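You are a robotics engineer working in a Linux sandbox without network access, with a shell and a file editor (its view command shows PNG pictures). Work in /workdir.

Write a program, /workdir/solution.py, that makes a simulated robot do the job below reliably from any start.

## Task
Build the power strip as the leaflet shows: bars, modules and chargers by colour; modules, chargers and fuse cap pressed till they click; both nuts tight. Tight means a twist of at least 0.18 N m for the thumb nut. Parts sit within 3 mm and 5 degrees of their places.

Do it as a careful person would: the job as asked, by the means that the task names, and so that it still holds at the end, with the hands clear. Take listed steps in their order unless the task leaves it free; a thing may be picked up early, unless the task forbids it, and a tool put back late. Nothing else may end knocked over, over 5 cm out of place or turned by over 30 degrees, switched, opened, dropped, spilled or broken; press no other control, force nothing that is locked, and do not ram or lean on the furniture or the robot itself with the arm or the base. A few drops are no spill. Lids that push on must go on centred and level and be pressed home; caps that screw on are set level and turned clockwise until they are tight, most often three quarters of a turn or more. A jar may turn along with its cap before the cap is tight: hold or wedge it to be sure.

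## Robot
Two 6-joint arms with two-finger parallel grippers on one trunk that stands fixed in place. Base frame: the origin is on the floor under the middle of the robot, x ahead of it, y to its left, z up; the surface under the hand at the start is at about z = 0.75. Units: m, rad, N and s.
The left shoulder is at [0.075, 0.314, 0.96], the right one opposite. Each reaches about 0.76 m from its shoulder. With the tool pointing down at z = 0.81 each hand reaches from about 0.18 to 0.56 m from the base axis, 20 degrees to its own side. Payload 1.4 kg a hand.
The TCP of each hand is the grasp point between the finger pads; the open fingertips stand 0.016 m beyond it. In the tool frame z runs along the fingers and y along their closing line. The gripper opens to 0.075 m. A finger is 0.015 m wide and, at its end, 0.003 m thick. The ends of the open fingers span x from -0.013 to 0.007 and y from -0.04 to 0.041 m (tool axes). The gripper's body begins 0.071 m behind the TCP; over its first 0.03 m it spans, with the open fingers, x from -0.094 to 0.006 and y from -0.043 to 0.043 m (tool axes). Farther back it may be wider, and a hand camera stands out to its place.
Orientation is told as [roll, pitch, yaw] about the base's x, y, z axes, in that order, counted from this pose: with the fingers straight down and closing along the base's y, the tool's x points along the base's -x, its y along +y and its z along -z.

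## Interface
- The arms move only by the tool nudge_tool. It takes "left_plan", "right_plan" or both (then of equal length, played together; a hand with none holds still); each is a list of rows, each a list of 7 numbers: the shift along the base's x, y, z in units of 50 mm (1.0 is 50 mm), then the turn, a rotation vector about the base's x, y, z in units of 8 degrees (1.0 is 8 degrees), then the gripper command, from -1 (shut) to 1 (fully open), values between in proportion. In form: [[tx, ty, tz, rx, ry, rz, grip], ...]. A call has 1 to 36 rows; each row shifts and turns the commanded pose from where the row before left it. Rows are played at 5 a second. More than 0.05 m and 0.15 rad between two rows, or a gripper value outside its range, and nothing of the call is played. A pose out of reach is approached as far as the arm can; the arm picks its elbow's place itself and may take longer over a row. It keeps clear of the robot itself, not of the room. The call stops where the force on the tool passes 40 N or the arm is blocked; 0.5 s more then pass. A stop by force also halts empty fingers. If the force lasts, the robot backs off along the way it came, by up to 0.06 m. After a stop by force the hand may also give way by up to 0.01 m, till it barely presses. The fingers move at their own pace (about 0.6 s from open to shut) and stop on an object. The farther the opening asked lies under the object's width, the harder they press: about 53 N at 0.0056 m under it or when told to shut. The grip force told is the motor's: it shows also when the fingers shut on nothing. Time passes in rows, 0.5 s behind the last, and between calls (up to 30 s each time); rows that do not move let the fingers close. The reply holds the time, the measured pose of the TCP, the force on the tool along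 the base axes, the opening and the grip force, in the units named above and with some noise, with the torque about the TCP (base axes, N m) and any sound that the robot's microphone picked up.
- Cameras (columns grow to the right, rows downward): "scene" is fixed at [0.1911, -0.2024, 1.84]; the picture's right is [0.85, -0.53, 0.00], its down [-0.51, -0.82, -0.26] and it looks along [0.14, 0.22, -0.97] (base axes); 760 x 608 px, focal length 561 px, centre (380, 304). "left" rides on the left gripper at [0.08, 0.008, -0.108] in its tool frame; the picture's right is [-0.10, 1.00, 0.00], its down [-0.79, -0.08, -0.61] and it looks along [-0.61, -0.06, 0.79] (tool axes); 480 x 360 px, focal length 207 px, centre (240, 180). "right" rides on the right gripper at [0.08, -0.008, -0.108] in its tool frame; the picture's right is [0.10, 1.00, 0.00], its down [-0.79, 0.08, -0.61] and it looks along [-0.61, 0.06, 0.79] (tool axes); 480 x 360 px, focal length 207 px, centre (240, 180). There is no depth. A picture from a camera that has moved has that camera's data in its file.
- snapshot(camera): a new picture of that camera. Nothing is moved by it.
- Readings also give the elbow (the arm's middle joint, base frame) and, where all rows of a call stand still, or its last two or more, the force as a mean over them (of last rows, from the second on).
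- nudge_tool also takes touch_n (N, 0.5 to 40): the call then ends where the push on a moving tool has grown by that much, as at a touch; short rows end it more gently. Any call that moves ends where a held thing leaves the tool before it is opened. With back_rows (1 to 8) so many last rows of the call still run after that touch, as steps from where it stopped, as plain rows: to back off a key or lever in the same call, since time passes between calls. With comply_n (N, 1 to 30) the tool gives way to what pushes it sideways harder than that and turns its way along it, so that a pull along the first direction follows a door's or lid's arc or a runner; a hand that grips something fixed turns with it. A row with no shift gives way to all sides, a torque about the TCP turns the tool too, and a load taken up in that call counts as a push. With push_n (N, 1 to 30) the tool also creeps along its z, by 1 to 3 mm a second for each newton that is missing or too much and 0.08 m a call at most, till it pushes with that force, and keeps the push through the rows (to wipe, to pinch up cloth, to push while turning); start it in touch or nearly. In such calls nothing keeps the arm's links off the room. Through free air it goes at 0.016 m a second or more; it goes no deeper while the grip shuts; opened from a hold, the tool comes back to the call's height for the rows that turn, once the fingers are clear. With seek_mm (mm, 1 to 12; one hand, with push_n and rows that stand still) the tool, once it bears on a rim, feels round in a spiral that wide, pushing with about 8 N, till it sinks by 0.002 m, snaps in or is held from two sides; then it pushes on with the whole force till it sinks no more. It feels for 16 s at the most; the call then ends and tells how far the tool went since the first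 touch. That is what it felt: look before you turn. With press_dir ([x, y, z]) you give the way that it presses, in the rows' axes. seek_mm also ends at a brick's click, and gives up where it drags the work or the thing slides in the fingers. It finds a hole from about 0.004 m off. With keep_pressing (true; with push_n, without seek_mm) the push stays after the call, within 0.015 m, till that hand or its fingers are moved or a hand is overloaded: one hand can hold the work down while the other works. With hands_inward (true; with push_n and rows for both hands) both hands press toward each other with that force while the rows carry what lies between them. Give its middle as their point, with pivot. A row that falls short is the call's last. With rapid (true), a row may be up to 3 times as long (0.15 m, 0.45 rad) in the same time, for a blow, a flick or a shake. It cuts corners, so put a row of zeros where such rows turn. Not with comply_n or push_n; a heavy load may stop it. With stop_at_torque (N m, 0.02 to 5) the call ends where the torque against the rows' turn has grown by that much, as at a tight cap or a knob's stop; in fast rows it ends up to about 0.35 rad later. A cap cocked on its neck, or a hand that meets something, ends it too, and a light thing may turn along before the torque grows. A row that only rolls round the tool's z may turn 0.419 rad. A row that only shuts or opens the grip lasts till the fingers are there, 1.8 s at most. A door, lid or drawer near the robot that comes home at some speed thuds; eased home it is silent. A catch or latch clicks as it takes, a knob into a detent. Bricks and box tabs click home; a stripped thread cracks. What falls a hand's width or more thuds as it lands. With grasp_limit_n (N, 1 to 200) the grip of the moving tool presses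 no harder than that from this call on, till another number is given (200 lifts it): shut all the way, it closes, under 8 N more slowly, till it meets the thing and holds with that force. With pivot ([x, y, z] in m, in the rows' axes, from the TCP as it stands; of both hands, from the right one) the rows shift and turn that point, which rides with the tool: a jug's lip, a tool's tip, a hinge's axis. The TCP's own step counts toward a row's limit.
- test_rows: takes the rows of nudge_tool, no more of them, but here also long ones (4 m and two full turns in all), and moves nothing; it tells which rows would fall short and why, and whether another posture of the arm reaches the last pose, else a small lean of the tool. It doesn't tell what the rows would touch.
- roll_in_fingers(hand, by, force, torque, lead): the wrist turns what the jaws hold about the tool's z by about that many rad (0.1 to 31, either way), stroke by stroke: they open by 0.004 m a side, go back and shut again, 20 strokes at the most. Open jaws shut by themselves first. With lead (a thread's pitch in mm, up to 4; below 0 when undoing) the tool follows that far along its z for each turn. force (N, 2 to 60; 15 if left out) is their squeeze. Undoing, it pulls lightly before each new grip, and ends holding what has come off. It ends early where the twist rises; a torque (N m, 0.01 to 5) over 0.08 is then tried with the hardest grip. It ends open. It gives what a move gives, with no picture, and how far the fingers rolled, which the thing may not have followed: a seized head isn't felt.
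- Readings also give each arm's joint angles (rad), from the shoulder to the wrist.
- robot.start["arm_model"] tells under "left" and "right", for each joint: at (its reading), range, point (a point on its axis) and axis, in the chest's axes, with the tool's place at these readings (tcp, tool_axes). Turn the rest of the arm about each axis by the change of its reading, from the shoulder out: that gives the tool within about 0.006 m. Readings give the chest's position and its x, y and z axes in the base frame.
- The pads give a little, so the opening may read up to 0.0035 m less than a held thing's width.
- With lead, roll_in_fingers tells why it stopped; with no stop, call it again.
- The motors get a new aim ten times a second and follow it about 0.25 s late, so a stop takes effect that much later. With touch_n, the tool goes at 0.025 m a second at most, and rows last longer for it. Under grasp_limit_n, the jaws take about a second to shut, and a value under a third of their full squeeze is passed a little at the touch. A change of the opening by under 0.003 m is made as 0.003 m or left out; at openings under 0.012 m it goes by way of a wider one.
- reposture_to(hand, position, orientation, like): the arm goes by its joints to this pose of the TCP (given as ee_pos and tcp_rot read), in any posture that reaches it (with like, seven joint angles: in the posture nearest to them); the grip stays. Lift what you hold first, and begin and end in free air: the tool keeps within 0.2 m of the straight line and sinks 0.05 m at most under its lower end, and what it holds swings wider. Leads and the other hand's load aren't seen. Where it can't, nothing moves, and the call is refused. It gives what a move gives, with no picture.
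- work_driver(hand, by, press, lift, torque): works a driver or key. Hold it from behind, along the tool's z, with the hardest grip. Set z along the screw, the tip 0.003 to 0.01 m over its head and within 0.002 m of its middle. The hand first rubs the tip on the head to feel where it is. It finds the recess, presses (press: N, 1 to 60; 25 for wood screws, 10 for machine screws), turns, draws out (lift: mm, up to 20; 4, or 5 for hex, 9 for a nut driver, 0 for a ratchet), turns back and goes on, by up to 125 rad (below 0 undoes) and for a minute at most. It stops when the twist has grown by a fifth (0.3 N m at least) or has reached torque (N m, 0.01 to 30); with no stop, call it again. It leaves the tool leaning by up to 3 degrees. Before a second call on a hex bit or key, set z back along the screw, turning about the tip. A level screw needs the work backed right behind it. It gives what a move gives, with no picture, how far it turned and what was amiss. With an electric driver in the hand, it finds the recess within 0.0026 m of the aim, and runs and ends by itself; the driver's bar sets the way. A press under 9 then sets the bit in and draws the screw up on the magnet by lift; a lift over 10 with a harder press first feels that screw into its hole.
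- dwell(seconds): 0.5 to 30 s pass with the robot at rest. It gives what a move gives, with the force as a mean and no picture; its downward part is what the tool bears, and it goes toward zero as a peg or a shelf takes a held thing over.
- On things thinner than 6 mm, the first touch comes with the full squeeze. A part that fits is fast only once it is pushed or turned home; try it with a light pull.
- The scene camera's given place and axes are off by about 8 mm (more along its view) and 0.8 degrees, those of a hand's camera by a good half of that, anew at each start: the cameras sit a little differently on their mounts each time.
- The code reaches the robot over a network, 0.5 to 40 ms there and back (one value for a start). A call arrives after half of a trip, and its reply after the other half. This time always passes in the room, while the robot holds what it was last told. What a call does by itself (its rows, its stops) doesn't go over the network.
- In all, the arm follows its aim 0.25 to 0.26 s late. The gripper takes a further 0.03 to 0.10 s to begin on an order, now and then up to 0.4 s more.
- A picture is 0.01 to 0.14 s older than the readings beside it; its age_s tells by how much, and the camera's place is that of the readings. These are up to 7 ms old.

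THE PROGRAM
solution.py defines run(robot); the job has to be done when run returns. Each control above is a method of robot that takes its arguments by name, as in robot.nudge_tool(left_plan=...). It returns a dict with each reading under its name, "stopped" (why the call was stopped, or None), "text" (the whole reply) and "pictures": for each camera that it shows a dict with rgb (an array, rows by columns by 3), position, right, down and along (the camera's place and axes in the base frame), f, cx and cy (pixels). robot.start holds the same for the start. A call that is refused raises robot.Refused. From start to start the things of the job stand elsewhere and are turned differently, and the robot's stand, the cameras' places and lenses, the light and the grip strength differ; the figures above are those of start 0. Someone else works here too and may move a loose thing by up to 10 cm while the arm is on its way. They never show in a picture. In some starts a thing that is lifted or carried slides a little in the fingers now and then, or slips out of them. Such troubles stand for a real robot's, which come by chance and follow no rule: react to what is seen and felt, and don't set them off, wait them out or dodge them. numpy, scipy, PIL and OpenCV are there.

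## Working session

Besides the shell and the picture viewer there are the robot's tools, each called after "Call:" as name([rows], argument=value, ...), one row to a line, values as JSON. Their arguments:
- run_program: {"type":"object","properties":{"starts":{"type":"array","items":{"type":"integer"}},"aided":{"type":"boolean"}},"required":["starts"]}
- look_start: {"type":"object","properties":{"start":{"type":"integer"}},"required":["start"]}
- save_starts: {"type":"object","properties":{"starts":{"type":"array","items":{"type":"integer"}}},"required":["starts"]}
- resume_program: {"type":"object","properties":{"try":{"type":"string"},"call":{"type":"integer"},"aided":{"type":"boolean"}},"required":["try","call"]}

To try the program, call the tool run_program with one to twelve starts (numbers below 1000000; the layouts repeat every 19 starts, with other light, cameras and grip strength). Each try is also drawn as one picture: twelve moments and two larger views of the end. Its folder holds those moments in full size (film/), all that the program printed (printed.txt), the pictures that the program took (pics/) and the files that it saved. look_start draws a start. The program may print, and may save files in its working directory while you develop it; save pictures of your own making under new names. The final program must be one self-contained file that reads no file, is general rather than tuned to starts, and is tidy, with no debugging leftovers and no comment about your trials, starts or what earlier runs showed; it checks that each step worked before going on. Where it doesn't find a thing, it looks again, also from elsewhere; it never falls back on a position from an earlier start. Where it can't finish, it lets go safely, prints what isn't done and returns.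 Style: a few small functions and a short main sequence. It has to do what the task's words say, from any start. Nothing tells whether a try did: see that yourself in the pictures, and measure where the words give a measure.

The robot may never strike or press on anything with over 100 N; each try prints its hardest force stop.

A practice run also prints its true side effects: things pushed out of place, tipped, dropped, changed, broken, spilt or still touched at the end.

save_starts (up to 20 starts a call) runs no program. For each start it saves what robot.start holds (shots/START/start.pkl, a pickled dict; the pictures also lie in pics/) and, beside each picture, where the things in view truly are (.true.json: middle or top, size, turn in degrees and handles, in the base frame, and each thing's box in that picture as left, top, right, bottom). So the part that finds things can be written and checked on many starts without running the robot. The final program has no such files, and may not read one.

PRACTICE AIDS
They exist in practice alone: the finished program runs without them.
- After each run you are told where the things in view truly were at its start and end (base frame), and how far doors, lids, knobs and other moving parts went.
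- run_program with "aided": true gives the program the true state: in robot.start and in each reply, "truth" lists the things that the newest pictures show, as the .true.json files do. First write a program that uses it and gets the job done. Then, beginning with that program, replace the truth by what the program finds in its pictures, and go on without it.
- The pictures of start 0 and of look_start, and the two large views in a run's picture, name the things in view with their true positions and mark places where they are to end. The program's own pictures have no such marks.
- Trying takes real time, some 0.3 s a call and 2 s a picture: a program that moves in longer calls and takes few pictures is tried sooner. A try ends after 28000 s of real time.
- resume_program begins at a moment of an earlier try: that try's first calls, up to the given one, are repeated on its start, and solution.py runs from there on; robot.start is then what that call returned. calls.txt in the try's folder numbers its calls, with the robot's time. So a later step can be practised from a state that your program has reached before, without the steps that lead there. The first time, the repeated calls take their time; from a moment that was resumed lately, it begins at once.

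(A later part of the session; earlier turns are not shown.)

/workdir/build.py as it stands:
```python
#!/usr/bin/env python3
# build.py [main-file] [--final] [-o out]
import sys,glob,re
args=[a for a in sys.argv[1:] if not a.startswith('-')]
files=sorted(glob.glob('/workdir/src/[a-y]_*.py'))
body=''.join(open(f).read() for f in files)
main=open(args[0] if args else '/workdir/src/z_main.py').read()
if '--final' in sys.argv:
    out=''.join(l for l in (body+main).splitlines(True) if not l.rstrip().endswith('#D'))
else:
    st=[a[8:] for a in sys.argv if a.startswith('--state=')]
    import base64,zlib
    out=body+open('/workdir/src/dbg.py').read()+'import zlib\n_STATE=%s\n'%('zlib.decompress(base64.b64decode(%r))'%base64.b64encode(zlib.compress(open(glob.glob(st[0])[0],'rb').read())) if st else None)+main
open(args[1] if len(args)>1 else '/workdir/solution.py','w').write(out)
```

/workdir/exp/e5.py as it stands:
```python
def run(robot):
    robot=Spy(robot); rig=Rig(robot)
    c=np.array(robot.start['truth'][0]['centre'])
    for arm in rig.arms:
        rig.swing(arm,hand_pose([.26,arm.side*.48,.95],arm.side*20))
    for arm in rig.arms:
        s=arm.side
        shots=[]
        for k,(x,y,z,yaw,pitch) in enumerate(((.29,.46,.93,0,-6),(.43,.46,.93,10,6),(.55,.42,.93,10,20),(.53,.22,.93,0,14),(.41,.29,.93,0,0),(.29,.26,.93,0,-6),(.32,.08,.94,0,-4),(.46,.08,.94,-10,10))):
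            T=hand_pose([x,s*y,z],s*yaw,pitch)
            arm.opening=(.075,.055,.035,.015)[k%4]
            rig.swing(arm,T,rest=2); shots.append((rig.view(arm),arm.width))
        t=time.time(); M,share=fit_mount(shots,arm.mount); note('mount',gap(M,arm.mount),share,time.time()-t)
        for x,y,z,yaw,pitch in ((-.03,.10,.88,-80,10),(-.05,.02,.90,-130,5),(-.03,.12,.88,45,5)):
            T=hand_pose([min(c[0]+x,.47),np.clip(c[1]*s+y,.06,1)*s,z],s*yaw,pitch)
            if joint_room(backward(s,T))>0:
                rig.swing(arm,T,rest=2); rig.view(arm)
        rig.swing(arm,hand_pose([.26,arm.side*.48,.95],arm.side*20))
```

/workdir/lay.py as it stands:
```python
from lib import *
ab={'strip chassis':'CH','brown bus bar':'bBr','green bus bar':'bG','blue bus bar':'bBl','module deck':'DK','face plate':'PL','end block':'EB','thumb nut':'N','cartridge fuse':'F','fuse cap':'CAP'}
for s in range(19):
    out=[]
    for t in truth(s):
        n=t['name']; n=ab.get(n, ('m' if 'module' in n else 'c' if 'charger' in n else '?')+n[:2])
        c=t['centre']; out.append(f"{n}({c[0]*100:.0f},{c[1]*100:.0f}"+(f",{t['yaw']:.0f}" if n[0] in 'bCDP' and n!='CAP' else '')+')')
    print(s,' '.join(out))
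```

```bash
cd /workdir && cat src/d_view.py src/j_survey.py src/dbg.py src/z_main.py src/z_final.py
```

```text
# ---------------------------------------------------------------- pictures

OPPONENT = np.array([[0.33, 0.33, 0.33], [0.7, -0.7, 0], [0.4, 0.4, -0.8]], np.float32)


class View:
    """One picture, in brightness and two colour channels, scaled so that the table is white."""

    def __init__(self, picture, arm=None, postures=None):
        self.arm, self.postures, self.free = arm, postures, None
        self.focal, self.centre = picture["f"], np.array([picture["cx"], picture["cy"]]) - 0.5
        rgb = np.asarray(picture["rgb"], np.float32)
        self.extent = np.array(rgb.shape[1::-1])
        few = rgb[::4, ::4].reshape(-1, 3)
        grey = few[np.ptp(few, axis=1) <= 0.3 * few.max(1) + 5]
        low, high = np.percentile(grey.sum(1), [70, 92])
        white = grey[(grey.sum(1) >= low) & (grey.sum(1) <= high)].mean(0)
        self.image = rgb / np.maximum(white, 40) @ OPPONENT.T

    def pixels(self, points):
        return self.centre + self.focal * points[..., :2] / np.maximum(points[..., 2:], 1e-3)

    def rays(self, pixels):
        return np.c_[(pixels - self.centre) / self.focal, np.ones(len(pixels))]

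    def inside(self, pixels, margin=3):
        return ((pixels >= margin) & (pixels <= self.extent - 1 - margin)).all(-1)

    @lru_cache(8)
    def slopes(self, blur):
        smooth = cv2.GaussianBlur(self.image, (0, 0), blur)
        return [cv2.Scharr(smooth, -1, k, 1 - k, scale=np.hypot(blur, 1.1) * 2.5 / 32) for k in (1, 0)]

    def change(self, pixels, across, blur):
        """Change of colour over an edge at these pixels (samples x places x 2), along each sample's normal."""
        pixels = np.ascontiguousarray(pixels, np.float32)
        return sum(cv2.remap(slope, pixels, None, cv2.INTER_LINEAR) * across[:, k, None, None].astype(np.float32)
                   for k, slope in enumerate(self.slopes(blur)))


def first_hit(view, scene, pixels):
    """Depth and colour that the scene, a list of (shape, pose in the camera's frame), shows at the pixels."""
    depth, colour = np.full(len(pixels), 9.0), np.ones((len(pixels), 3))
    for shape, T in scene:
        corners = apply(T, shape.corners)
        box = view.pixels(corners)
        near = np.flatnonzero(((pixels >= box.min(0)) & (pixels <= box.max(0))).all(1))
        if len(near) and corners[:, 2].max() > 0:
            hit, solid = shape.cast(T, view.rays(pixels[near]))
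            closer = hit < depth[near]
            depth[near[closer]], colour[near[closer]] = hit[closer], shape.colours[solid[closer]]
    return depth, colour


def visible_edges(view, shape, T, others=(), most=500):
    """The edge points of a shape at T that nothing hides from the view."""
    points, faces = apply(T, shape.points), shape.faces @ T[:3, :3].T
    facing = np.einsum("nfk,nk->nf", faces, points) < 0
    rim, outward = facing[:, 0] != facing[:, 1], unit(faces.sum(1))
    sharp = (faces[:, 0] * faces[:, 1]).sum(1) < 0.8
    keep = np.flatnonzero((rim | (sharp & facing.all(1))) & (points[:, 2] > 0.02) & view.inside(view.pixels(points)))
    keep = keep[np.argsort(np.random.default_rng(0).random(len(keep)) * points[keep, 2] ** 2)[:3 * most]]
    points, outward, radius = points[keep], outward[keep], shape.radius[keep] * sharp[keep, None]
    side = unit(np.cross(points, shape.tangents[keep] @ T[:3, :3].T))
    side *= np.where((side * outward).sum(1) < 0, -1, 1)[:, None]
    across = unit(side[:, :2])
    probes = view.pixels(points) + np.array([-1.3, -0.25, 0.25, 1.3])[:, None, None] * across
    depth, colour = first_hit(view, [(shape, T), *others], probes.reshape(-1, 2))
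    depth, colour = depth.reshape(4, -1) - points[:, 2], colour.reshape(4, -1, 3)
    slack = np.where(sharp[keep], 1.5, 6) * points[:, 2] / view.focal
    contrast = (colour[2] + colour[3] - colour[0] - colour[1]) / 2 @ OPPONENT.T
    bend = np.abs(depth[0] - depth[1] - depth[2] + depth[3]) + np.abs(depth[1] - depth[2] - (depth[0] - depth[3]) / 5.2)
    own = (colour[1] == shape.colours[shape.owner[keep]]).all(1)
    good = own & (depth[1:3].min(0) > -slack) & (depth.min(0) > -6 * slack) & ((size(contrast) > 0.05) | (bend > 0.4 * slack))
    contrast[(colour[1:3] == COLOURS["chrome"]).all(2).any(0)] = 0
    contrast[(colour[1:3] == COLOURS["brass"]).all(2).any(0), 0] = 0
    points += radius * (np.where(rim[keep, None], side, outward) - 1.41 * outward)
    good = np.flatnonzero(good)[:most]
    return Edges(view, apply(inv(T), points[good]), across[good], contrast[good], keep[good])


class Edges:
    """Edge points of one thing, their normals in a view, and the change of colour expected over each."""

    def __init__(self, view, points, across, contrast, index=None):
        self.view, self.points, self.across, self.plain, self.index = view, points, across, size(contrast) < 0.16, index
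        self.gain = np.ones(contrast.shape, np.float32)
        self.gain[:, 0] = np.where(size(contrast[:, 1:]) > 0.14, np.minimum(2 * np.abs(contrast[:, 0]), 0.5), 1)
        self.contrast = np.float32(contrast * self.gain)
        self.weight = np.where(self.plain, 0.4, 1.0)

    def strength(self, pixels, blur):
        """How like its expected edge each point's surroundings are at these pixels; 1 is a clear edge."""
        change = self.view.change(pixels, self.across, blur) * self.gain[:, None]
        along = np.einsum("nkc,nc->nk", change, unit(self.contrast))
        astray = np.sqrt(np.maximum(np.einsum("nkc,nkc->nk", change, change) - along ** 2, 0))
        coloured = (along - 0.6 * astray) / (0.03 + 0.25 * size(self.contrast)[:, None])
        return np.where(self.plain[:, None], np.abs(change[..., 0]) / 0.09, np.maximum(coloured, 0))

    def scores(self, poses, blur):
        """Share of the edges that the picture bears out, for each of many poses."""
        points = np.einsum("kij,nj->nki", poses[:, :3, :3], self.points, optimize=True) + poses[:, :3, 3]
        return self.weight @ np.tanh(0.6 * self.strength(self.view.pixels(points), blur)) / max(self.weight.sum(), 1e-9)

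    def offsets(self, T, reach):
        """Pixels from each point to the nearest fitting edge, its weight, and how a step of T changes them."""
        points = apply(T, self.points)
        steps = np.arange(-reach - 0.5, reach + 0.6, 0.5)
        s = self.strength(self.view.pixels(points)[:, None] + steps[:, None] * self.across[:, None], 0.7)
        peak = (s[:, 1:-1] >= s[:, :-2]) & (s[:, 1:-1] > s[:, 2:]) & (s[:, 1:-1] > 0.45)
        merit = peak * np.tanh(0.6 * s[:, 1:-1]) * np.exp(-0.8 * (steps[1:-1] / reach) ** 2)
        row, best = np.arange(len(s)), merit.argmax(1) + 1
        before, top, after = s[row, best - 1], s[row, best], s[row, best + 1]
        offset = steps[best] + 0.25 * np.clip((after - before) / np.maximum(2 * top - before - after, 1e-6), -1, 1)
        pull = np.c_[self.across, -(self.across * points[:, :2]).sum(1) / points[:, 2]] * self.view.focal / points[:, 2:]
        slope = np.c_[pull, np.cross(points - T[:3, 3], pull)]
        return offset, self.weight * (merit.max(1) > 0) * np.minimum(top, 1), slope


def best_guess(view, shape, T, spread, others):
    """The best-fitting of many poses drawn around T with this covariance, narrowed down round by round."""
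    random, root = np.random.default_rng(1), np.linalg.cholesky(spread + 1e-14 * np.eye(6))
    mean, shrunk, best = np.zeros(6), np.eye(6), T
    for _ in range(7):
        edges = visible_edges(view, shape, best, others, 160)
        if len(edges.points) < 10:
            break
        draws = mean + np.vstack([np.zeros(6), random.normal(size=(700, 6))]) @ shrunk.T
        poses = many_moved(T, draws @ root.T)
        scatter = np.median([size(view.pixels(poses[:, :3, :3] @ p + poses[:, :3, 3]).std(0)) for p in edges.points[:9]])
        scores = edges.scores(poses, float(np.clip(np.round(scatter / 3), 1, 4))) - 0.002 * size(draws) ** 2
        order = np.argsort(-scores)[:30]
        mean, best = draws[order[0]], poses[order[0]]
        if scatter < 2.5:
            break
        shrunk = np.linalg.cholesky(np.cov(draws[order].T) + 0.05 * shrunk @ shrunk.T)
    return best


def colour_votes(view, shape, T, others):
    """For pixels that should show a shape: the brightness expected there, and whether the colour is like its own."""
    inner = shape.body.min(0) + np.ptp(shape.body, axis=0) * np.random.default_rng(3).uniform(0.15, 0.85, (200, 3))
    pixels = view.pixels(apply(T, inner))
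    pixels = pixels[view.inside(pixels)].round()
    depth, solid = shape.cast(T, view.rays(pixels))
    shown = (depth < first_hit(view, others, pixels)[0]) & shape.matt[solid]
    seen, wanted = view.image[tuple(pixels[shown].astype(int).T[::-1])], shape.colours[solid[shown]] @ OPPONENT.T
    tint, hue = seen[:, 1:] / (seen[:, :1] + 0.05), wanted[:, 1:] / (wanted[:, :1] + 0.05)
    nearest = hue * np.clip((tint * hue).sum(1) / (size(hue) ** 2 + 1e-6), 0.35, 1.8)[:, None]
    light = seen[:, 0] / wanted[:, 0]
    return np.c_[wanted[:, 0], (size(tint - nearest) < 0.13 + 0.12 * size(nearest)) & (light > 0.25) & (light < 2.2)]


def colour_fit(votes):
    """From 0.3 to 1: how well the worst of a shape's main colours is borne out."""
    groups = [votes[votes[:, 0] == light, 1] for light in np.unique(votes[:, 0])]
    return min([1.0] + [0.3 + 1.2 * group.mean() for group in groups if len(group) > max(15, len(votes) / 4)])


def weigh(lines, weight, slope, offset):
    """Least-squares sums for edge points, where each straight line may show a quarter of a pixel off as a whole."""
    rows, members = np.c_[slope, offset], (np.unique(lines)[:, None] == lines) * weight
    sums = members @ rows
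    total = rows.T @ (rows * weight[:, None]) - sums.T @ (sums / (members.sum(1, keepdims=True) + 16))
    return total[:6, :6], total[:6, 6]


def fit_shape(view, shape, expected, spread, others):
    """Fits a shape to a view. Gives its pose, the share of edges found, and the evidence as (information, pull)."""
    T, prior = best_guess(view, shape, expected, spread, others), np.linalg.inv(spread + 1e-14 * np.eye(6))
    for reaches in ((3, 2.5), (2, 1.5, 1.5)):
        edges = visible_edges(view, shape, T, others)
        if len(edges.points) < 10:
            return T, 0.0, None
        for reach in reaches:
            offset, weight, slope = edges.offsets(T, reach)
            share = edges.weight @ ((weight > 0) & (np.abs(offset) < 0.9)) / edges.weight.sum()
            information, pull = weigh(shape.lines[edges.index], 4 * weight / (1 + (3 * offset / reach) ** 2), slope, offset)
            pull += information @ gap(T, expected)
            T = moved(expected, np.linalg.solve(information + prior, pull))
    return T, share, (information, pull)


# ---------------------------------------------------------------- looking around

# Where the left hand looks from (x, y, z, yaw, pitch); the right hand mirrors it.
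LOOKOUTS = [(0.29, 0.46, 0.93, 0, -6), (0.43, 0.46, 0.93, 10, 6), (0.55, 0.42, 0.93, 10, 20), (0.53, 0.22, 0.93, 0, 14),
            (0.41, 0.29, 0.93, 0, 0), (0.29, 0.26, 0.93, 0, -6), (0.32, 0.08, 0.94, 0, -4), (0.46, 0.08, 0.94, -10, 10)]
PARKED = (0.26, 0.48, 0.95, 20, 0)
KIT = ["deck", "face plate", "red module", "blue module", "green module", "black module", "grey module",
       "end block", "end block", "brown bar", "green bar", "blue bar", "fuse cap", "leaflet", "thumb nut", "thumb nut",
       "white module", "red charger", "blue charger", "charger holder", "fuse holder", "fuse", "white charger"]
RANDOM = np.random.default_rng(0)


def lookout(arm, x, y, z, yaw, pitch):
    return hand_pose([x, arm.side * y, z], arm.side * yaw, pitch)


def other_lookouts():
    return LOOKOUTS + RANDOM.uniform(-1, 1, (len(LOOKOUTS), 5)) * (0.02, 0.03, 0.02, 20, 0) - (0, 0, 0.01, 0, 0)


def find_chassis(rig, arm, views):
    """Finds the chassis in one arm's views, which also measures that arm's errors."""
    world, chassis = rig.world, rig.chassis
    for view in views[::-1]:
        before = world.saved()
        for _, T in likely_poses(world, [view], chassis.shape, *usual_rests(chassis))[:1]:
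            if chassis not in world.parts:
                world.put(chassis, None, T, doubt((50, 50, 0.1), (0.02, 0.02, 20)))
            world.hint(arm, chassis, T, doubt(7, 4))
            if (world.see(arm, view, chassis) or 0) > 0.55 and agreement(world, [v for v in views if v is not view], chassis, 9) > 0.6:
                return True
        world.restore(before)
    return False


def survey(rig, arm, places):
    """Looks over one half of the table, and measures the hand camera's place and the arm's errors on the way."""
    views = []
    for place, opening in zip(places, [OPEN, 0.055, 0.035, 0.015] * 2):
        arm.opening = opening
        rig.swing(arm, lookout(arm, *place), rest=2)
        views.append((rig.view(arm), arm.width))
    arm.mount, views = fit_mount(views, arm.mount)[0], [view for view, _ in views]
    with rig.world.looking_back():
        if not find_chassis(rig, arm, views):
            raise Trouble("the chassis was not found")
    (x, y), share = rig.chassis.where()[:2, 3], 1
    for ahead, aside, *rest in ((-0.03, 0.10, 0.88, -80, 10), (-0.05, 0.02, 0.90, -130, 5), (-0.03, 0.12, 0.88, 45, 5)):
        T = lookout(arm, min(x + ahead, 0.47), max(y * arm.side + aside, 0.06), *rest)
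        if joint_room(arm.joints_for(T)) > 0:
            rig.swing(arm, T, rest=2)
            views.append(rig.view(arm))
            share = rig.world.see(arm, views[-1], rig.chassis) or share
    if share < 0.5:
        raise Trouble("the chassis is not where it was")
    rig.swing(arm, lookout(arm, *PARKED))
    return views


def holder_guesses(world):
    """Where the chargers' holder may be, to judge by those that stand in it."""
    standing = [part.where() for part in world.parts if part.kind == "charger" and part.where()[2, 2] > 0.9]
    return [pose([*T[:2, 3], TABLE]) @ turned(Z, heading(T[:3, 0])) @ shifted(x) for T in standing for x in (-58, 0, 58)]


def identify(rig, views, part, region=True):
    """Finds a part of the kit in the views."""
    world, region = rig.world, beside(rig.chassis) & region
    with world.looking_back():
        if part.name == "leaflet":
            return find_leaflet(world, views, part)
        if part.name == "charger holder" and settle_on(world, views, part, zip(holder_guesses(world), repeat(lying_doubt(part, 4, 15)))):
            return True
        if part.name == "fuse" and len(part.failed) % 2 == 0:
            holder = rig.kit[KIT.index("fuse holder")]
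            if holder in world.parts and not part.failed or identify(rig, views, holder, region):
                world.put(part, holder, shifted(z=3), doubt(0.3, 1))
            return part in world.parts
        world.forget(part)
        guesses = guesses_in(world, views, part, usual_rests(part), region, lying_doubt(part, 6, 10))
        if part.failed:
            guesses += guesses_in(world, views, part, fallen_rests(part), region, lying_doubt(part, 6, 10, 6))
        return settle_on(world, views, part, guesses)


def take_stock(rig):
    """Measures both arms and finds the parts of the kit."""
    places = other_lookouts() if rig.kit else LOOKOUTS
    rig.world.restore(rig.blank)
    rig.kit = [rig.world.add(name) for name in KIT]
    for arm in rig.arms:
        rig.swing(arm, lookout(arm, *PARKED))
    views = [view for arm in rig.arms for view in survey(rig, arm, places)]
    for part in rig.kit * 2:
        if part not in rig.world.parts:
            identify(rig, views, part)
    rig.spots = [part.where()[:2, 3] for part in rig.world.parts if part.kind in ("module", "block")]


import pickle, copy
_LOG = []
_TW = []
_SHOTS = []
np.set_printoptions(precision=1, suppress=True, linewidth=200)
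def note(*a):
    if not _LOG: _LOG.append(open('log.txt', 'w'))
    a = [(x / doubt(1, 1)) if isinstance(x, np.ndarray) and x.shape == (6,) else round(float(x), 4) if isinstance(x, (float, np.floating)) else x for x in a]
    print(*a, file=_LOG[0], flush=True)
_CALLS = [0]
_TRUTH = {}
class Spy:
    def __init__(s, r): s.r = r; s.start = r.start; s.Refused = r.Refused
    def __getattr__(s, n):
        def f(**k):
            _CALLS[0] += 1
            r = getattr(s.r, n)(**k)
            if 'truth' in r: _TRUTH['t'] = r['truth']
            return r
        return f
def played(arm, rows, options, reply):
    extra = [l for l in reply['text'].split('\n') if not l.startswith(('left_', 'right_', 'chest', 'clock', 'left joints', 'right joints'))]
    note('#%d' % _CALLS[0], reply['clock'], arm.name[0], len(rows), options or '', 'at', arm.where()[:3, 3] * 1e3, 'lag', gap(arm.aim, arm.reading)[:3] * 1e3, 'F', arm.force, 'w', arm.width * 1e3, *(['T', arm.twist, 'lagz', gap(arm.aim, arm.reading)[5] / DEG] if _TW else []), *extra)
def shot(rig, arm, picture):
    w = rig.world
    _SHOTS.append(dict(call=_CALLS[0], arm=arm.name, pic={**picture, 'rgb': cv2.imencode('.png', picture['rgb'])[1]}, truth=_TRUTH.get('t'), cov=w.cov.astype(np.float64),
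        arms=[{k: copy.copy(v) if k != 'held' else (w.parts.index(v) if v else None) for k, v in a.__dict__.items()} for a in w.arms],
        parts=[dict(name=p.name, local=p.local.copy(), slot=p.slot, parent=None if p.parent is None else (w.arms + w.parts).index(p.parent)) for p in w.parts]))
    note('#%d' % _CALLS[0], 'shot', len(_SHOTS) - 1, arm.name)
    with open('shots.pkl', 'ab') as f: pickle.dump(_SHOTS[-1], f)
    _SHOTS[-1] = None


import io, base64
class _P(pickle.Pickler):
    def persistent_id(s, o):
        if isinstance(o, type) and globals().get(o.__name__) is o and o.__module__ == World.__module__: return ('g', o.__name__)
        if o is SHADED_BAR: return ('g', 'SHADED_BAR')
        if isinstance(o, Shape): return ('s', [k for k, v in SHAPES.items() if v is o][0])
        if isinstance(o, Spy): return ('r', 0)
def keep(name, *state):
    with open('state_%d_%s.pkl' % (_CALLS[0], name.replace(' ', '_')), 'wb') as f: _P(f).dump((_CALLS[0], state))
    import resource; note('KEEP', _CALLS[0], name, 'RSS', resource.getrusage(resource.RUSAGE_SELF).ru_maxrss // 1024, 'cpu', round(time.process_time()))
def revive(robot, data):
    class U(pickle.Unpickler):
        def persistent_load(s, p): return globals()[p[1]] if p[0] == 'g' else SHAPES[p[1]] if p[0] == 's' else robot
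    _CALLS[0], state = U(io.BytesIO(data)).load()
    return state
_NM = {'strip chassis': 'chassis', 'module deck': 'deck', 'fuse module': 'black module', 'lamp module': 'grey module', 'usb module': 'green module', 'cartridge fuse': 'fuse'}
def _nm(n): return _NM.get(n, n.replace(' bus', '').replace(' socket', '').replace(' test', ''))
def told(part):
    c = apply(part.where(), (part.shape.low + part.shape.high) / 2)
    m = sorted([t for t in _TRUTH.get('t') or [] if _nm(t['name']) == part.name], key=lambda t: size(c - t['centre']))
    note('  TRUE', part.name, 'est', c * 1e3, round(heading(part.where()[:3, 0]), 1), 'true', {k: v for k, v in m[0].items() if k not in ('name', 'box')} if m else None)
def run(robot):
    robot = Spy(robot)
    try:
        if _STATE: rig, = revive(robot, _STATE)
        else:
            rig = Rig(robot); assert attempt(rig, 'survey', take_stock); rig.steps = leaflet_steps(rig); keep('stock', rig); note('MISSING', [p.name for p in rig.kit if p not in rig.world.parts])
        while rig.steps:
            part, places = rig.steps[0]
            note('===== install', part.name)
            if not attempt(rig, part.name, install, part, places): break
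            rig.steps.pop(0); keep(part.name, rig)
        attempt(rig, 'hands', withdraw)
        print('left', len(rig.steps), rig.steps[:1] and rig.steps[0][0].name)
    except Exception as e:
        import traceback; note(traceback.format_exc()); print('EXC', repr(e)[:200])
def run(robot):
    rig = Rig(robot)
    if attempt(rig, "survey", take_stock):
        steps = leaflet_steps(rig)
        while steps and attempt(rig, steps[0][0].name, install, *steps[0]):
            steps.pop(0)
        print("Not done: " + ", ".join(part.name for part, _ in steps) if steps else "The power strip is built.")
    else:
        print("Not done: the whole power strip.")
    if not attempt(rig, "hands", withdraw):
        print("Not done: the hands are not clear.")
```

```bash
cd /workdir && export OMP_NUM_THREADS=1 && cat st sm ed.py lib.py; ./st 034_start83 'install green bar' 60 '' 260
```

```text
#!/bin/bash
# st RUN 'start regex' nlines [exclude] [width]
sed -n "/$2/,\$p" /workdir/runs/$1*/log.txt | grep -v -E "${4:-^see|shot|miss|route|KEEP}" | head -${3:-40} | sed -E "s/'size': \[[^]]*\], //; s/, 'foot_top_z': \[[^]]*\]//; s/'centre': //; s/ +/ /g; s/\[ /[/g; s/'grasp_limit_n'/G/; s/; the commanded pose is now the measured one//" | cut -c1-${5:-200}
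#!/usr/bin/env python3
# summary of runs: sm RUN
import sys,glob,re
for d in sorted(glob.glob('/workdir/runs/%s*'%sys.argv[1]),key=lambda d:int(d.split('start')[1])):
    s=int(d.split('start')[1]); out=''; n=0; b=0
    try: L=open(d+'/log.txt').read().split('\n')
    except: print(d,'no log'); continue
    for l in L:
        if l.startswith('====='): w=l.split(); out+=' '+('T' if w[1]=='tighten' else (w[2][:3] if len(w)>3 else '')+w[-1][:2].upper()); b=0
        elif l.startswith('  off') and 'True' in l: b+=1
        elif l.startswith('PRESSED'): w=l.split(); out+=(':h%d'%b if b else '')+(':s'+w[2] if w[1]=='True' else ':NOSNAP' if int(w[2])>33 else ''); b=0
        elif l.startswith('PLACED'):
            v=[float(x) for x in l[l.index('[')+1:l.index(']')].split()]
            if 'False' in l: out+=':unseen'
            elif max(map(abs,v[:3]))>2.5 or max(map(abs,v[3:]))>4: out+=':'+re.sub(' +',' ',l[l.index('['):])
        elif l.startswith('TIGHT'): out+=':'+'/'.join(l.split()[1:])
        elif l.startswith('TROUBLE'): out+=' <<'+l[8:]+'>>'; b=0
        elif l.startswith('MISSING') and '[]' not in l: out+=l
        elif l.startswith('#'):
            n=l.split()[0]
            if 'heard' in l and 'snap' not in l: out+=' {%s %s}'%(n,l[l.index('heard'):][:40])
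            if 'stopped' in l and 'torque grew' not in l: out+=' {%s %s}'%(n,l[l.index('stopped'):][15:90])
        elif 'Error' in l: out+=' '+l
    print('== %d L%d %s:'%(s,s%19,n)+out)
def sub(f,a,b,n=1):
    f='/workdir/src/'+[x for x in __import__('os').listdir('/workdir/src') if x.startswith(f)][0]
    s=open(f).read(); assert a in s,(f,a); open(f,'w').write(s.replace(a,b) if n==0 else s.replace(a,b,n))
def between(f,a,z,b):
    f='/workdir/src/'+[x for x in __import__('os').listdir('/workdir/src') if x.startswith(f)][0]
    s=open(f).read(); i=s.index(a); j=s.index(z,i) if z else len(s); open(f,'w').write(s[:i]+b+s[j:])
import pickle, json, numpy as np, cv2
def load(s): return pickle.load(open(f'/workdir/shots/{s}/start.pkl','rb'))
def truth(s):
    T={}
    for c in ('scene','left','right'):
        for t in json.load(open(f'/workdir/shots/{s}/pics/000_{c}.true.json'))['things']:
            T[(t['name'],tuple(t['centre']))]=t
    return list(T.values())
def proj(p,P):
    d=np.asarray(P,float)-p['position']
    z=d@p['along']
    return np.stack([p['cx']+p['f']*(d@p['right'])/z,p['cy']+p['f']*(d@p['down'])/z],-1)
def ortho(p,x0,x1,y0,y1,z,res):
    xs=np.arange(x1,x0,-res); ys=np.arange(y1,y0,-res)
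    Y,X=np.meshgrid(ys,xs)
    uv=proj(p,np.stack([X,Y,np.full_like(X,z)],-1)).astype(np.float32)
    return cv2.remap(p['rgb'],uv[...,0]-.5,uv[...,1]-.5,cv2.INTER_CUBIC)
def save(n,im): cv2.imwrite('/workdir/v/'+n,np.ascontiguousarray(im[...,::-1]) if im.ndim==3 else im)
def readpic(path):
    p=json.load(open(path.replace('.png','.json')))
    p={k:(np.array(v) if isinstance(v,list) else v) for k,v in p.items()}
    p['rgb']=cv2.imread(path)[...,::-1].copy()
    return p
def montage(ims,cols):
    h=max(i.shape[0] for i in ims); w=max(i.shape[1] for i in ims)
    rows=(len(ims)+cols-1)//cols
    M=np.zeros((rows*h,cols*w,3),np.uint8)
    for k,i in enumerate(ims):
        M[k//cols*h:k//cols*h+i.shape[0],k%cols*w:k%cols*w+i.shape[1]]=i
    return M
def shots(run):
    out=[]
    with open(f'/workdir/runs/{run}/shots.pkl','rb') as f:
        while True:
            try: d=pickle.load(f)
            except EOFError: break
            d['pic']['rgb']=cv2.imdecode(d['pic']['rgb'],1); out.append(d)
    return out
def sol(main='exp/e5.py'):
    import subprocess,sys,importlib
    subprocess.run(f'python3 /workdir/build.py {main} /tmp/sol.py',shell=True); sys.path.insert(0,'/tmp')
    return importlib.import_module('sol')
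def world_of(S,d,run):
    """rebuild the world as it was when the shot was taken"""
    w=S.World(load(int(run.split('start')[1].split('_')[0])%19))
    w.parts=[S.Part(p['name']) for p in d['parts']]
    for a,s in zip(w.arms,d['arms']):
        a.__dict__.update(s); a.held=None if s['held'] is None else w.parts[s['held']]
    for p,s in zip(w.parts,d['parts']):
        p.local,p.slot,p.parent=s['local'],s['slot'],None if s['parent'] is None else (w.arms+w.parts)[s['parent']]
    w.cov=d['cov']; arm=w.arms[d['arm']=='right']
    return w,arm,S.View(d['pic'],arm,w.postures())
def plot(rows,name='a.png',W=1500,H=150):
    ims=[]
    for label,ys in rows:
        ys=np.atleast_2d(np.array(ys,float)); im=np.full((H,W,3),255,np.uint8); lo,hi=np.nanmin(ys),np.nanmax(ys)
        for y,c in zip(ys,[(255,0,0),(0,150,0),(0,0,255),(0,0,0)]):
            P=np.int32(np.c_[np.linspace(5,W-5,len(y)),H-5-(y-lo)/(hi-lo+1e-12)*(H-10)]); cv2.polylines(im,[P],False,c,1,cv2.LINE_AA)
            for p in P: cv2.circle(im,tuple(p),2,c,-1)
        cv2.putText(im,'%s  %.2f..%.2f'%(label,lo,hi),(5,14),0,.5,(0,0,0)); im[-1]=0; ims.append(im)
    save(name,np.vstack(ims))
def light(run):
    out=[]
    with open(f'/workdir/runs/{run}/shots.pkl','rb') as f:
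        while True:
            try: d=pickle.load(f)
            except EOFError: break
            del d['pic'],d['cov']; out.append(d)
    return out
===== install green bar
way green bar 8.8653 [(0, 2632, 1)] 1 2
#95 179.6 r 19 at [260.3 -479.8 949.6] lag [-1.7 0.1 2.1] F [0.7 0.2 -0.8] w 15.0
#96 183.0 l 14 at [503.6 320.3 796. ] lag [2.3 0.4 -1.4] F [-1.6 0.2 0. ] w 43.4
#98 184.3 l 3 at [503.4 318.8 774.7] lag [1.2 0.4 -3.5] F [-0.5 0.1 -0.3] w 32.4
#99 185.2 l 2 at [506.5 319. 775.7] lag [1.7 0.6 -1.3] F [-1.9 -0.6 0.4] w 32.4
#101 186.3 l 2 at [505.7 318.8 775.4] lag [-0.2 1.1 1.2] F [0.3 0. -0.5] w 32.4
#102 187.3 l 2 at [506.2 318.8 768.5] lag [-1.1 0.9 -5.3] F [-1.9 0.6 1.7] w 32.4
#103 188.2 l 2 at [505.9 319.3 768.9] lag [-0. 0.7 -4.1] F [-2.4 0.2 1.1] w 32.4
#104 189.2 l 2 at [506.1 319. 768.9] lag [-0.1 0.9 -5.2] F [-0.5 0.2 1.3] w 32.4
#105 190.3 l 3 at [505.7 318.7 767.9] lag [-10.4 -1.8 -21.7] F [-1. 0.9 6.3] w 32.4
 TRUE green bar est [510.2 274.4 751.4] 96.2 true {[0.508, 0.271, 0.751], 'yaw': -84.0, 'tilt': 90}
#107 192.6 l 2 {G: 15} at [502.7 319. 767.4] lag [-6.9 -1. -21.7] F [0. -0.4 7.2] w 17.5
#108 193.7 l 7 at [503. 319.8 781.5] lag [0. 0. 0.] F [2.3 0.3 -1.5] w 0.6 stopped in row 4 (left hand): the held thing left the tool
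TROUBLE green bar the arm was stopped
#109 194.8 l 2 {G: 200} at [503.1 319.9 781.4] lag [-0.2 0.3 0.2] F [0.5 0.1 -0. ] w 15.6
#110 196.4 l 5 at [502.9 319.4 825.7] lag [2. 0.4 4.6] F [-0.4 -0.4 0. ] w 15.6
#111 199.8 l 14 at [516.2 242.4 921.2] lag [1.1 -1.3 5.1] F [0.8 -0. -0.4] w 15.6
#113 202.5 l 10 at [393.1 267.1 925.9] lag [-3.6 0.6 2.7] F [1.7 -0.3 0.1] w 15.6
#115 206.4 l 16 at [559.1 388.8 935.4] lag [2.8 1.7 -1.5] F [-1.5 -0.4 -0.6] w 15.6
#117 208.9 l 9 at [447.2 465.2 930.6] lag [-1.8 2.1 0.6] F [2.5 0.9 0.5] w 15.6
discover green bar [0.34, 0.2, 0.2, 0.19, 0.19]
discover green bar [0.91, 0.5, 0.13, 0.13, 0.04]
discover green bar [0.86, 0.13, 0.13, 0.11, 0.11]
guess green bar [500. 275. 760.5] [0. 0. 1.] 0.182
guess green bar [500. 275. 751.6] [0. 1. 0.] 0.8796
guess green bar [492.5 335. 760.5] [0. 0. 1.] 0.19
guess green bar [492.5 335. 751.6] [0. 1. 0.] 0.7663
guess green bar [505. 222.5 760.5] [0. 0. 1.] 0.2589
guess green bar [505. 222.5 751.6] [0. 1. 0.] 0.7707
guess green bar [507.5 202.5 760.5] [0. 0. 1.] 0.1565
guess green bar [507.5 202.5 751.6] [0. 1. 0.] 0.7252
guess green bar [490. 357.5 760.5] [0. 0. 1.] 0.1523
guess green bar [490. 357.5 751.6] [0. 1. 0.] 0.7036
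guess green bar [507.5 272.5 760.5] [0. 0. 1.] 0.3939
guess green bar [507.5 272.5 751.6] [0. 1. 0.] 0.8786
guess green bar [505. 275. 759.6] [0. 1. 0.] 0.8595
way green bar 8.9416 [(0, 2281, 1)] 1 2
#119 220.1 l 17 at [500.2 322.3 794.5] lag [0.6 -1.2 -2.9] F [0.6 0.5 0.2] w 42.6
#121 221.3 l 3 at [502.2 319. 778.7] lag [-1. -1. -6.1] F [-0.4 0.8 1.7] w 31.6
#122 222.3 l 2 at [500.7 318.6 775.6] lag [1. -1.4 -3.6] F [-1.6 -0.8 0.6] w 31.6
#124 223.3 l 2 at [501.8 318.2 769.1] lag [-0.7 -0.7 -5.9] F [0.4 1.2 4.4] w 31.6
#125 224.5 l 3 at [501.4 318.2 768.2] lag [-10.4 1.3 -18.5] F [1.1 0.6 7.4] w 31.6
 TRUE green bar est [506.3 273.7 751.8] 96.2 true {[0.505, 0.27, 0.751], 'yaw': -84.0, 'tilt': 90}
#127 226.6 l 2 {G: 15} at [500.7 318.6 769. ] lag [-9.4 1.7 -18.5] F [-1. 0.5 6.8] w 17.5
#128 228.0 l 7 at [502.2 317.9 781.3] lag [0. 0. 0.] F [-1.8 -0.4 -0.7] w 0.3 stopped in row 3 (left hand): the held thing left the tool
TROUBLE green bar the arm was stopped
#129 229.1 l 2 {G: 200} at [502.3 317.9 781.3] lag [-0.1 -0.1 0. ] F [-0.4 0.2 0.4] w 15.3
#130 230.7 l 5 at [502.3 317.6 825.7] lag [1.3 0.5 4.2] F [-0.1 -0.5 -0.3] w 15.3
#131 233.9 l 13 at [409.1 272.8 931. ] lag [-2.5 -0.2 2.1] F [2.1 0.2 0.8] w 15.3
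#133 238.8 l 21 at [545.9 199.8 941.3] lag [0.8 -1.3 -3.4] F [-2.1 0.6 -0.3] w 15.3
#135 242.5 l 15 at [459.8 104.6 910.1] lag [0.6 -0.8 3.3] F [2.5 -0.8 0.5] w 15.3
#137 246.2 l 14 at [570.2 449.2 900. ] lag [-0.2 -1.8 -0.1] F [-1.7 -0.4 -0.5] w 15.3
discover green bar [0.37, 0.19, 0.19, 0.16, 0.11]
discover green bar [0.89, 0.45, 0.42, 0.34, 0.13]
discover green bar [0.84, 0.13, 0.1, 0.1, 0.04]
guess green bar [500. 270. 760.5] [0. 0. 1.] 0.4585
guess green bar [500. 270. 751.6] [0. 1. 0.] 0.8789
guess green bar [505. 275. 760.5] [0. 0. 1.] 0.4571
guess green bar [505. 275. 751.6] [0. 1. 0.] 0.8789
```

```bash
cd /workdir && export OMP_NUM_THREADS=1 && python3 lay.py | cut -c1-260; cat t18.py
```

```text
0 CH(39,12,-87) bBr(58,30,-89) bG(53,31,-87) bBl(46,31,-87) DK(52,-8,-87) PL(28,11,-86) EB(28,-13) EB(31,-35) mfu(31,49) mla(32,39) mwh(22,50) mre(40,38) mbl(25,42) mus(32,57) N(26,-28) N(29,-23)
1 CH(54,-3,-87) bBr(65,16,-87) bG(68,16,-87) bBl(61,16,-87) DK(67,-19,-91) PL(40,-3,-84) EB(42,-28) EB(66,-44) mfu(44,31) mla(48,24) mwh(45,37) mre(55,25) mbl(38,21) mus(53,39) N(57,-32) N(46,-52)
2 CH(39,-3,-87) bBr(50,16,-87) bG(53,16,-87) bBl(46,16,-87) DK(54,-20,-94) PL(25,-8,-82) EB(36,-26) EB(33,-45) F(40,31) mfu(25,27) mla(31,27) mwh(23,37) mre(40,23) mbl(25,18) mus(41,47) N(30,-37)
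3 CH(44,2,-87) bBr(55,21,-87) bG(61,21,-87) bBl(51,21,-87) DK(57,-18,-87) PL(30,1,-85) EB(32,-41) EB(48,-29) mfu(37,39) mla(37,27) mwh(28,40) mre(44,29) mbl(30,26) mus(45,50) N(35,-25) N(34,-30)
4 CH(38,12,-88) bBr(50,31,-87) bG(53,31,-87) bBl(46,31,-87) DK(56,-4,-86) PL(28,11,-84) EB(26,-12) EB(32,-20) F(40,46) mfu(32,44) mla(32,37) mwh(22,55) mre(40,37) mbl(25,39) mus(47,63) N(44,-17)
5 CH(54,-8,-87) bBr(65,11,-87) bG(68,11,-87) bBl(61,11,-87) DK(67,-25,-88) PL(42,-8,-87) EB(40,-36) EB(40,-43) F(55,26) mfu(50,29) mla(47,18) mwh(40,28) mre(55,16) mbl(40,19) mus(40,36) N(66,-52)
6 CH(44,2,-87) bBr(55,21,-87) bG(61,21,-89) bBl(51,21,-87) DK(56,-14,-83) PL(32,2,-87) EB(45,-48) EB(30,-22) F(45,36) mfu(36,34) mla(39,26) mwh(34,43) mre(45,28) mbl(29,27) mus(31,51) N(53,-38)
7 CH(33,6,95) bBr(45,26,-87) bG(51,27,-84) bBl(41,26,-87) DK(47,-13,-90) PL(20,6,-84) EB(41,-40) EB(33,-44) F(35,41) mfu(28,43) mla(29,34) mre(35,30) mus(42,46) N(38,-22) CAP(28,52) cwh(26,-41)
8 CH(43,-9,-88) bBr(55,11,-87) bG(58,11,-87) bBl(51,11,-87) DK(57,-28,-87) PL(33,-12,-87) EB(34,-37) EB(34,-49) mfu(46,34) mla(37,17) mwh(31,25) mre(44,19) mbl(31,12) mus(26,36) N(66,-35) N(50,-55)
9 CH(48,4,-87) bBr(60,21,-87) bG(64,21,-87) bBl(56,21,-87) DK(62,-19,-91) PL(37,2,-87) EB(38,-22) EB(37,-40) F(50,36) mfu(39,36) mla(42,29) mwh(44,43) mre(50,31) mbl(36,27) mus(57,50) N(54,-28)
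10 CH(49,12,-87) bBr(60,31,-87) bG(68,27,-99) bBl(56,31,-87) DK(62,-8,-90) PL(37,11,-86) EB(39,-13) EB(39,-35) F(50,46) mfu(44,49) mla(41,40) mwh(34,46) mre(51,40) mbl(34,38) mus(33,59) N(46,-11)
11 CH(49,-3,-87) bBr(68,11,-88) bG(63,16,-80) bBl(56,16,-87) DK(62,-27,-84) PL(35,-3,-84) EB(37,-29) EB(42,-55) F(50,31) mfu(44,33) mla(40,23) mwh(34,32) mre(49,21) mbl(34,21) mus(50,44) N(53,-32)
12 CH(38,-2,-86) bBr(50,16,-87) bG(55,17,-88) bBl(46,16,-87) DK(53,-27,-79) PL(26,-4,-82) EB(30,-27) EB(41,-51) F(40,31) mfu(34,31) mla(32,23) mwh(23,32) mre(40,23) mbl(25,22) mus(28,41) N(30,-34)
13 CH(39,-3,-87) bBr(50,16,-87) bG(58,12,-95) bBl(46,16,-87) DK(51,-23,-89) PL(28,-3,-88) EB(27,-35) EB(33,-43) F(40,31) mfu(32,34) mla(32,24) mwh(22,30) mre(40,22) mbl(25,22) mus(25,40) N(43,-39)
14 CH(44,-8,-87) bBr(55,11,-87) bG(60,9,-95) bBl(51,11,-87) DK(58,-28,-89) PL(31,-13,-86) EB(33,-42) EB(32,-55) mfu(31,23) mla(38,21) mwh(29,32) mre(45,18) mbl(30,12) mus(42,34) N(52,-56) N(43,-55)
15 CH(38,4,-85) bBr(50,21,-87) bG(54,21,-94) bBl(46,21,-87) DK(52,-15,-93) PL(27,2,-87) EB(29,-28) EB(29,-40) F(40,36) mfu(33,35) mla(34,28) mwh(24,35) mre(41,30) mbl(25,25) mus(42,44) N(41,-45)
16 CH(48,5,-87) bBr(60,26,-87) bG(63,26,-87) bBl(56,26,-87) DK(62,-13,-87) PL(37,6,-87) EB(37,-32) EB(37,-17) F(50,41) mfu(40,39) mla(43,30) mwh(32,41) mre(50,32) mbl(32,34) mus(41,49) N(62,-38)
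17 CH(39,-8,-87) bBr(50,11,-87) bG(56,8,-94) bBl(46,11,-87) DK(52,-29,-87) PL(25,-9,-84) EB(28,-41) EB(28,-54) mfu(44,31) mla(33,18) mwh(22,31) mre(40,18) mbl(25,19) mus(25,38) N(72,-22) N(45,-56)
18 CH(54,-3,-87) bBr(65,16,-87) bG(71,19,-82) bBl(61,16,-87) DK(66,-23,-93) PL(41,-7,-86) EB(40,-33) EB(41,-46) F(55,31) mfu(51,36) mla(40,24) mwh(37,32) mre(54,22) mbl(38,17) mus(52,46) N(57,-33)
from t11 import *
import glob,sys
WAY=[]
S.note=lambda *a:WAY.append(a)
FITS.update(deck=(28,),module=(33,),block=(33,),plate=(53,),nut=(57,),fuse=(52,),cap=(61,),charger=(61,))
def stops_for(w,part,spots):
    if part.long: return []
    rests=[r for r in usual_rests(part) if part.kind!='charger' or r[2,2]<.5]
    T=np.array([pose([*s,0])@turned(Z,y)@r for s in spots for y in range(0,90 if part.kind=='module' else 360,15) for r in rests])
    return list(T[Relief(w,[part]).room(T,part.shape.points[::3],4)>-MM])
def cw(*a):
    try: return cheapest_way(*a)
    except Trouble: return None
def desc(arm,h):
    return 'lean%d roll%d q6=%d'%(np.arccos(-h[2,2])/DEG,np.arcsin(h[2,1])/DEG,arm.joints_for(h)[5]/DEG)
def one(f):
    out=[]
    w,views,tr=pickle.load(open(f,'rb')); ch=w.parts[0]; out.append('L%d'%(int(f[-6:-4])%19))
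    for p in w.parts: p.shape=SHAPES[p.name]
    fh=[p for p in w.parts if p.name=='fuse holder']
    if fh: w.put(w.add('fuse'),None,fh[0].where()@shifted(z=3),doubt(1,1))
    spots=[p.where()[:2,3] for p in w.parts if p.kind in('module','block')]
    order=["brown bar", "green bar", "blue bar", "deck", *[c + " module" for c in BAYS], "end block", "end block", "face plate",'thumb nut','thumb nut','fuse','fuse cap']+[c+' charger' for c in (CHARGERS if ch.where()[1,0]<0 else CHARGERS[::-1])]
    for i,name in enumerate(order):
        ps=sorted([p for p in w.parts if p.name==name and p.parent is None],key=lambda p:-p.where()[1,3])
        if not ps: out.append('  missing '+name); continue
        part=ps[0]; end=0
        if part.kind in('block','nut'): end=np.sign(ch.where()[1,0])*(1 if order[i-1]!=name else -1)
        Se=seats(part,end); t=time.time(); G=Grasps(part); goals=[ch.where()@s for s in Se]
        st=stops_for(w,part,spots+[part.where()[:2,3]]) if part.kind!='fuse' else []
        if part.kind=='bar' and abs(part.where()[2,2])<.5:
            G=Grasps(part,[a*np.sign(part.where()[1,0]) for a in (40,80)]); goals=[pose((.33,0,.9))@turned(Z,heading(part.where()[:3,0]))@turned(X,45)]
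        WAY.clear(); way=cw(w,part,G,goals,st); cost=way and WAY[0][2]
        if way:
            pl=[part.where(),*goals,*st]; at=0; s=''
            for a,g,e in WAY[0][3]:
                arm=w.arms[a]; s+=' | %s w%d %s %s -> %s'%(arm.name[0],G.widths[g]*1e3,(G.held[g]@PAD)[:3,3]*1e3,desc(arm,pl[at]@(G.held if at else G.taken)[g]),desc(arm,pl[e]@G.held[g])); at=e
            if cost>10 or (part.long and cost>5.5): out.append('  %s %.1f %s (%.0fs)'%(name,cost,s,time.time()-t))
        else: h=part.where()@G.taken; ok=np.isfinite([reach_costs(a,h,.015) for a in w.arms]).any(0); R=Relief(w,[part]); out.append('  NONE %s %s reach %d bulk %s'%(name,part.where()[:3,3]*1e3,ok.sum(),R.room(h[ok],BULK_POINTS,7).max()*1e3 if ok.any() else 0))
        part.parent,part.local=ch,Se[0]
    return '\n'.join(out)
from multiprocessing import Pool
fs=[f for f in sorted(glob.glob('/tmp/w_*.pkl')) if len(sys.argv)==1 or str(int(f[-6:-4])%19) in sys.argv]
for o in Pool(2).imap(one,fs): print(o,flush=True)
```

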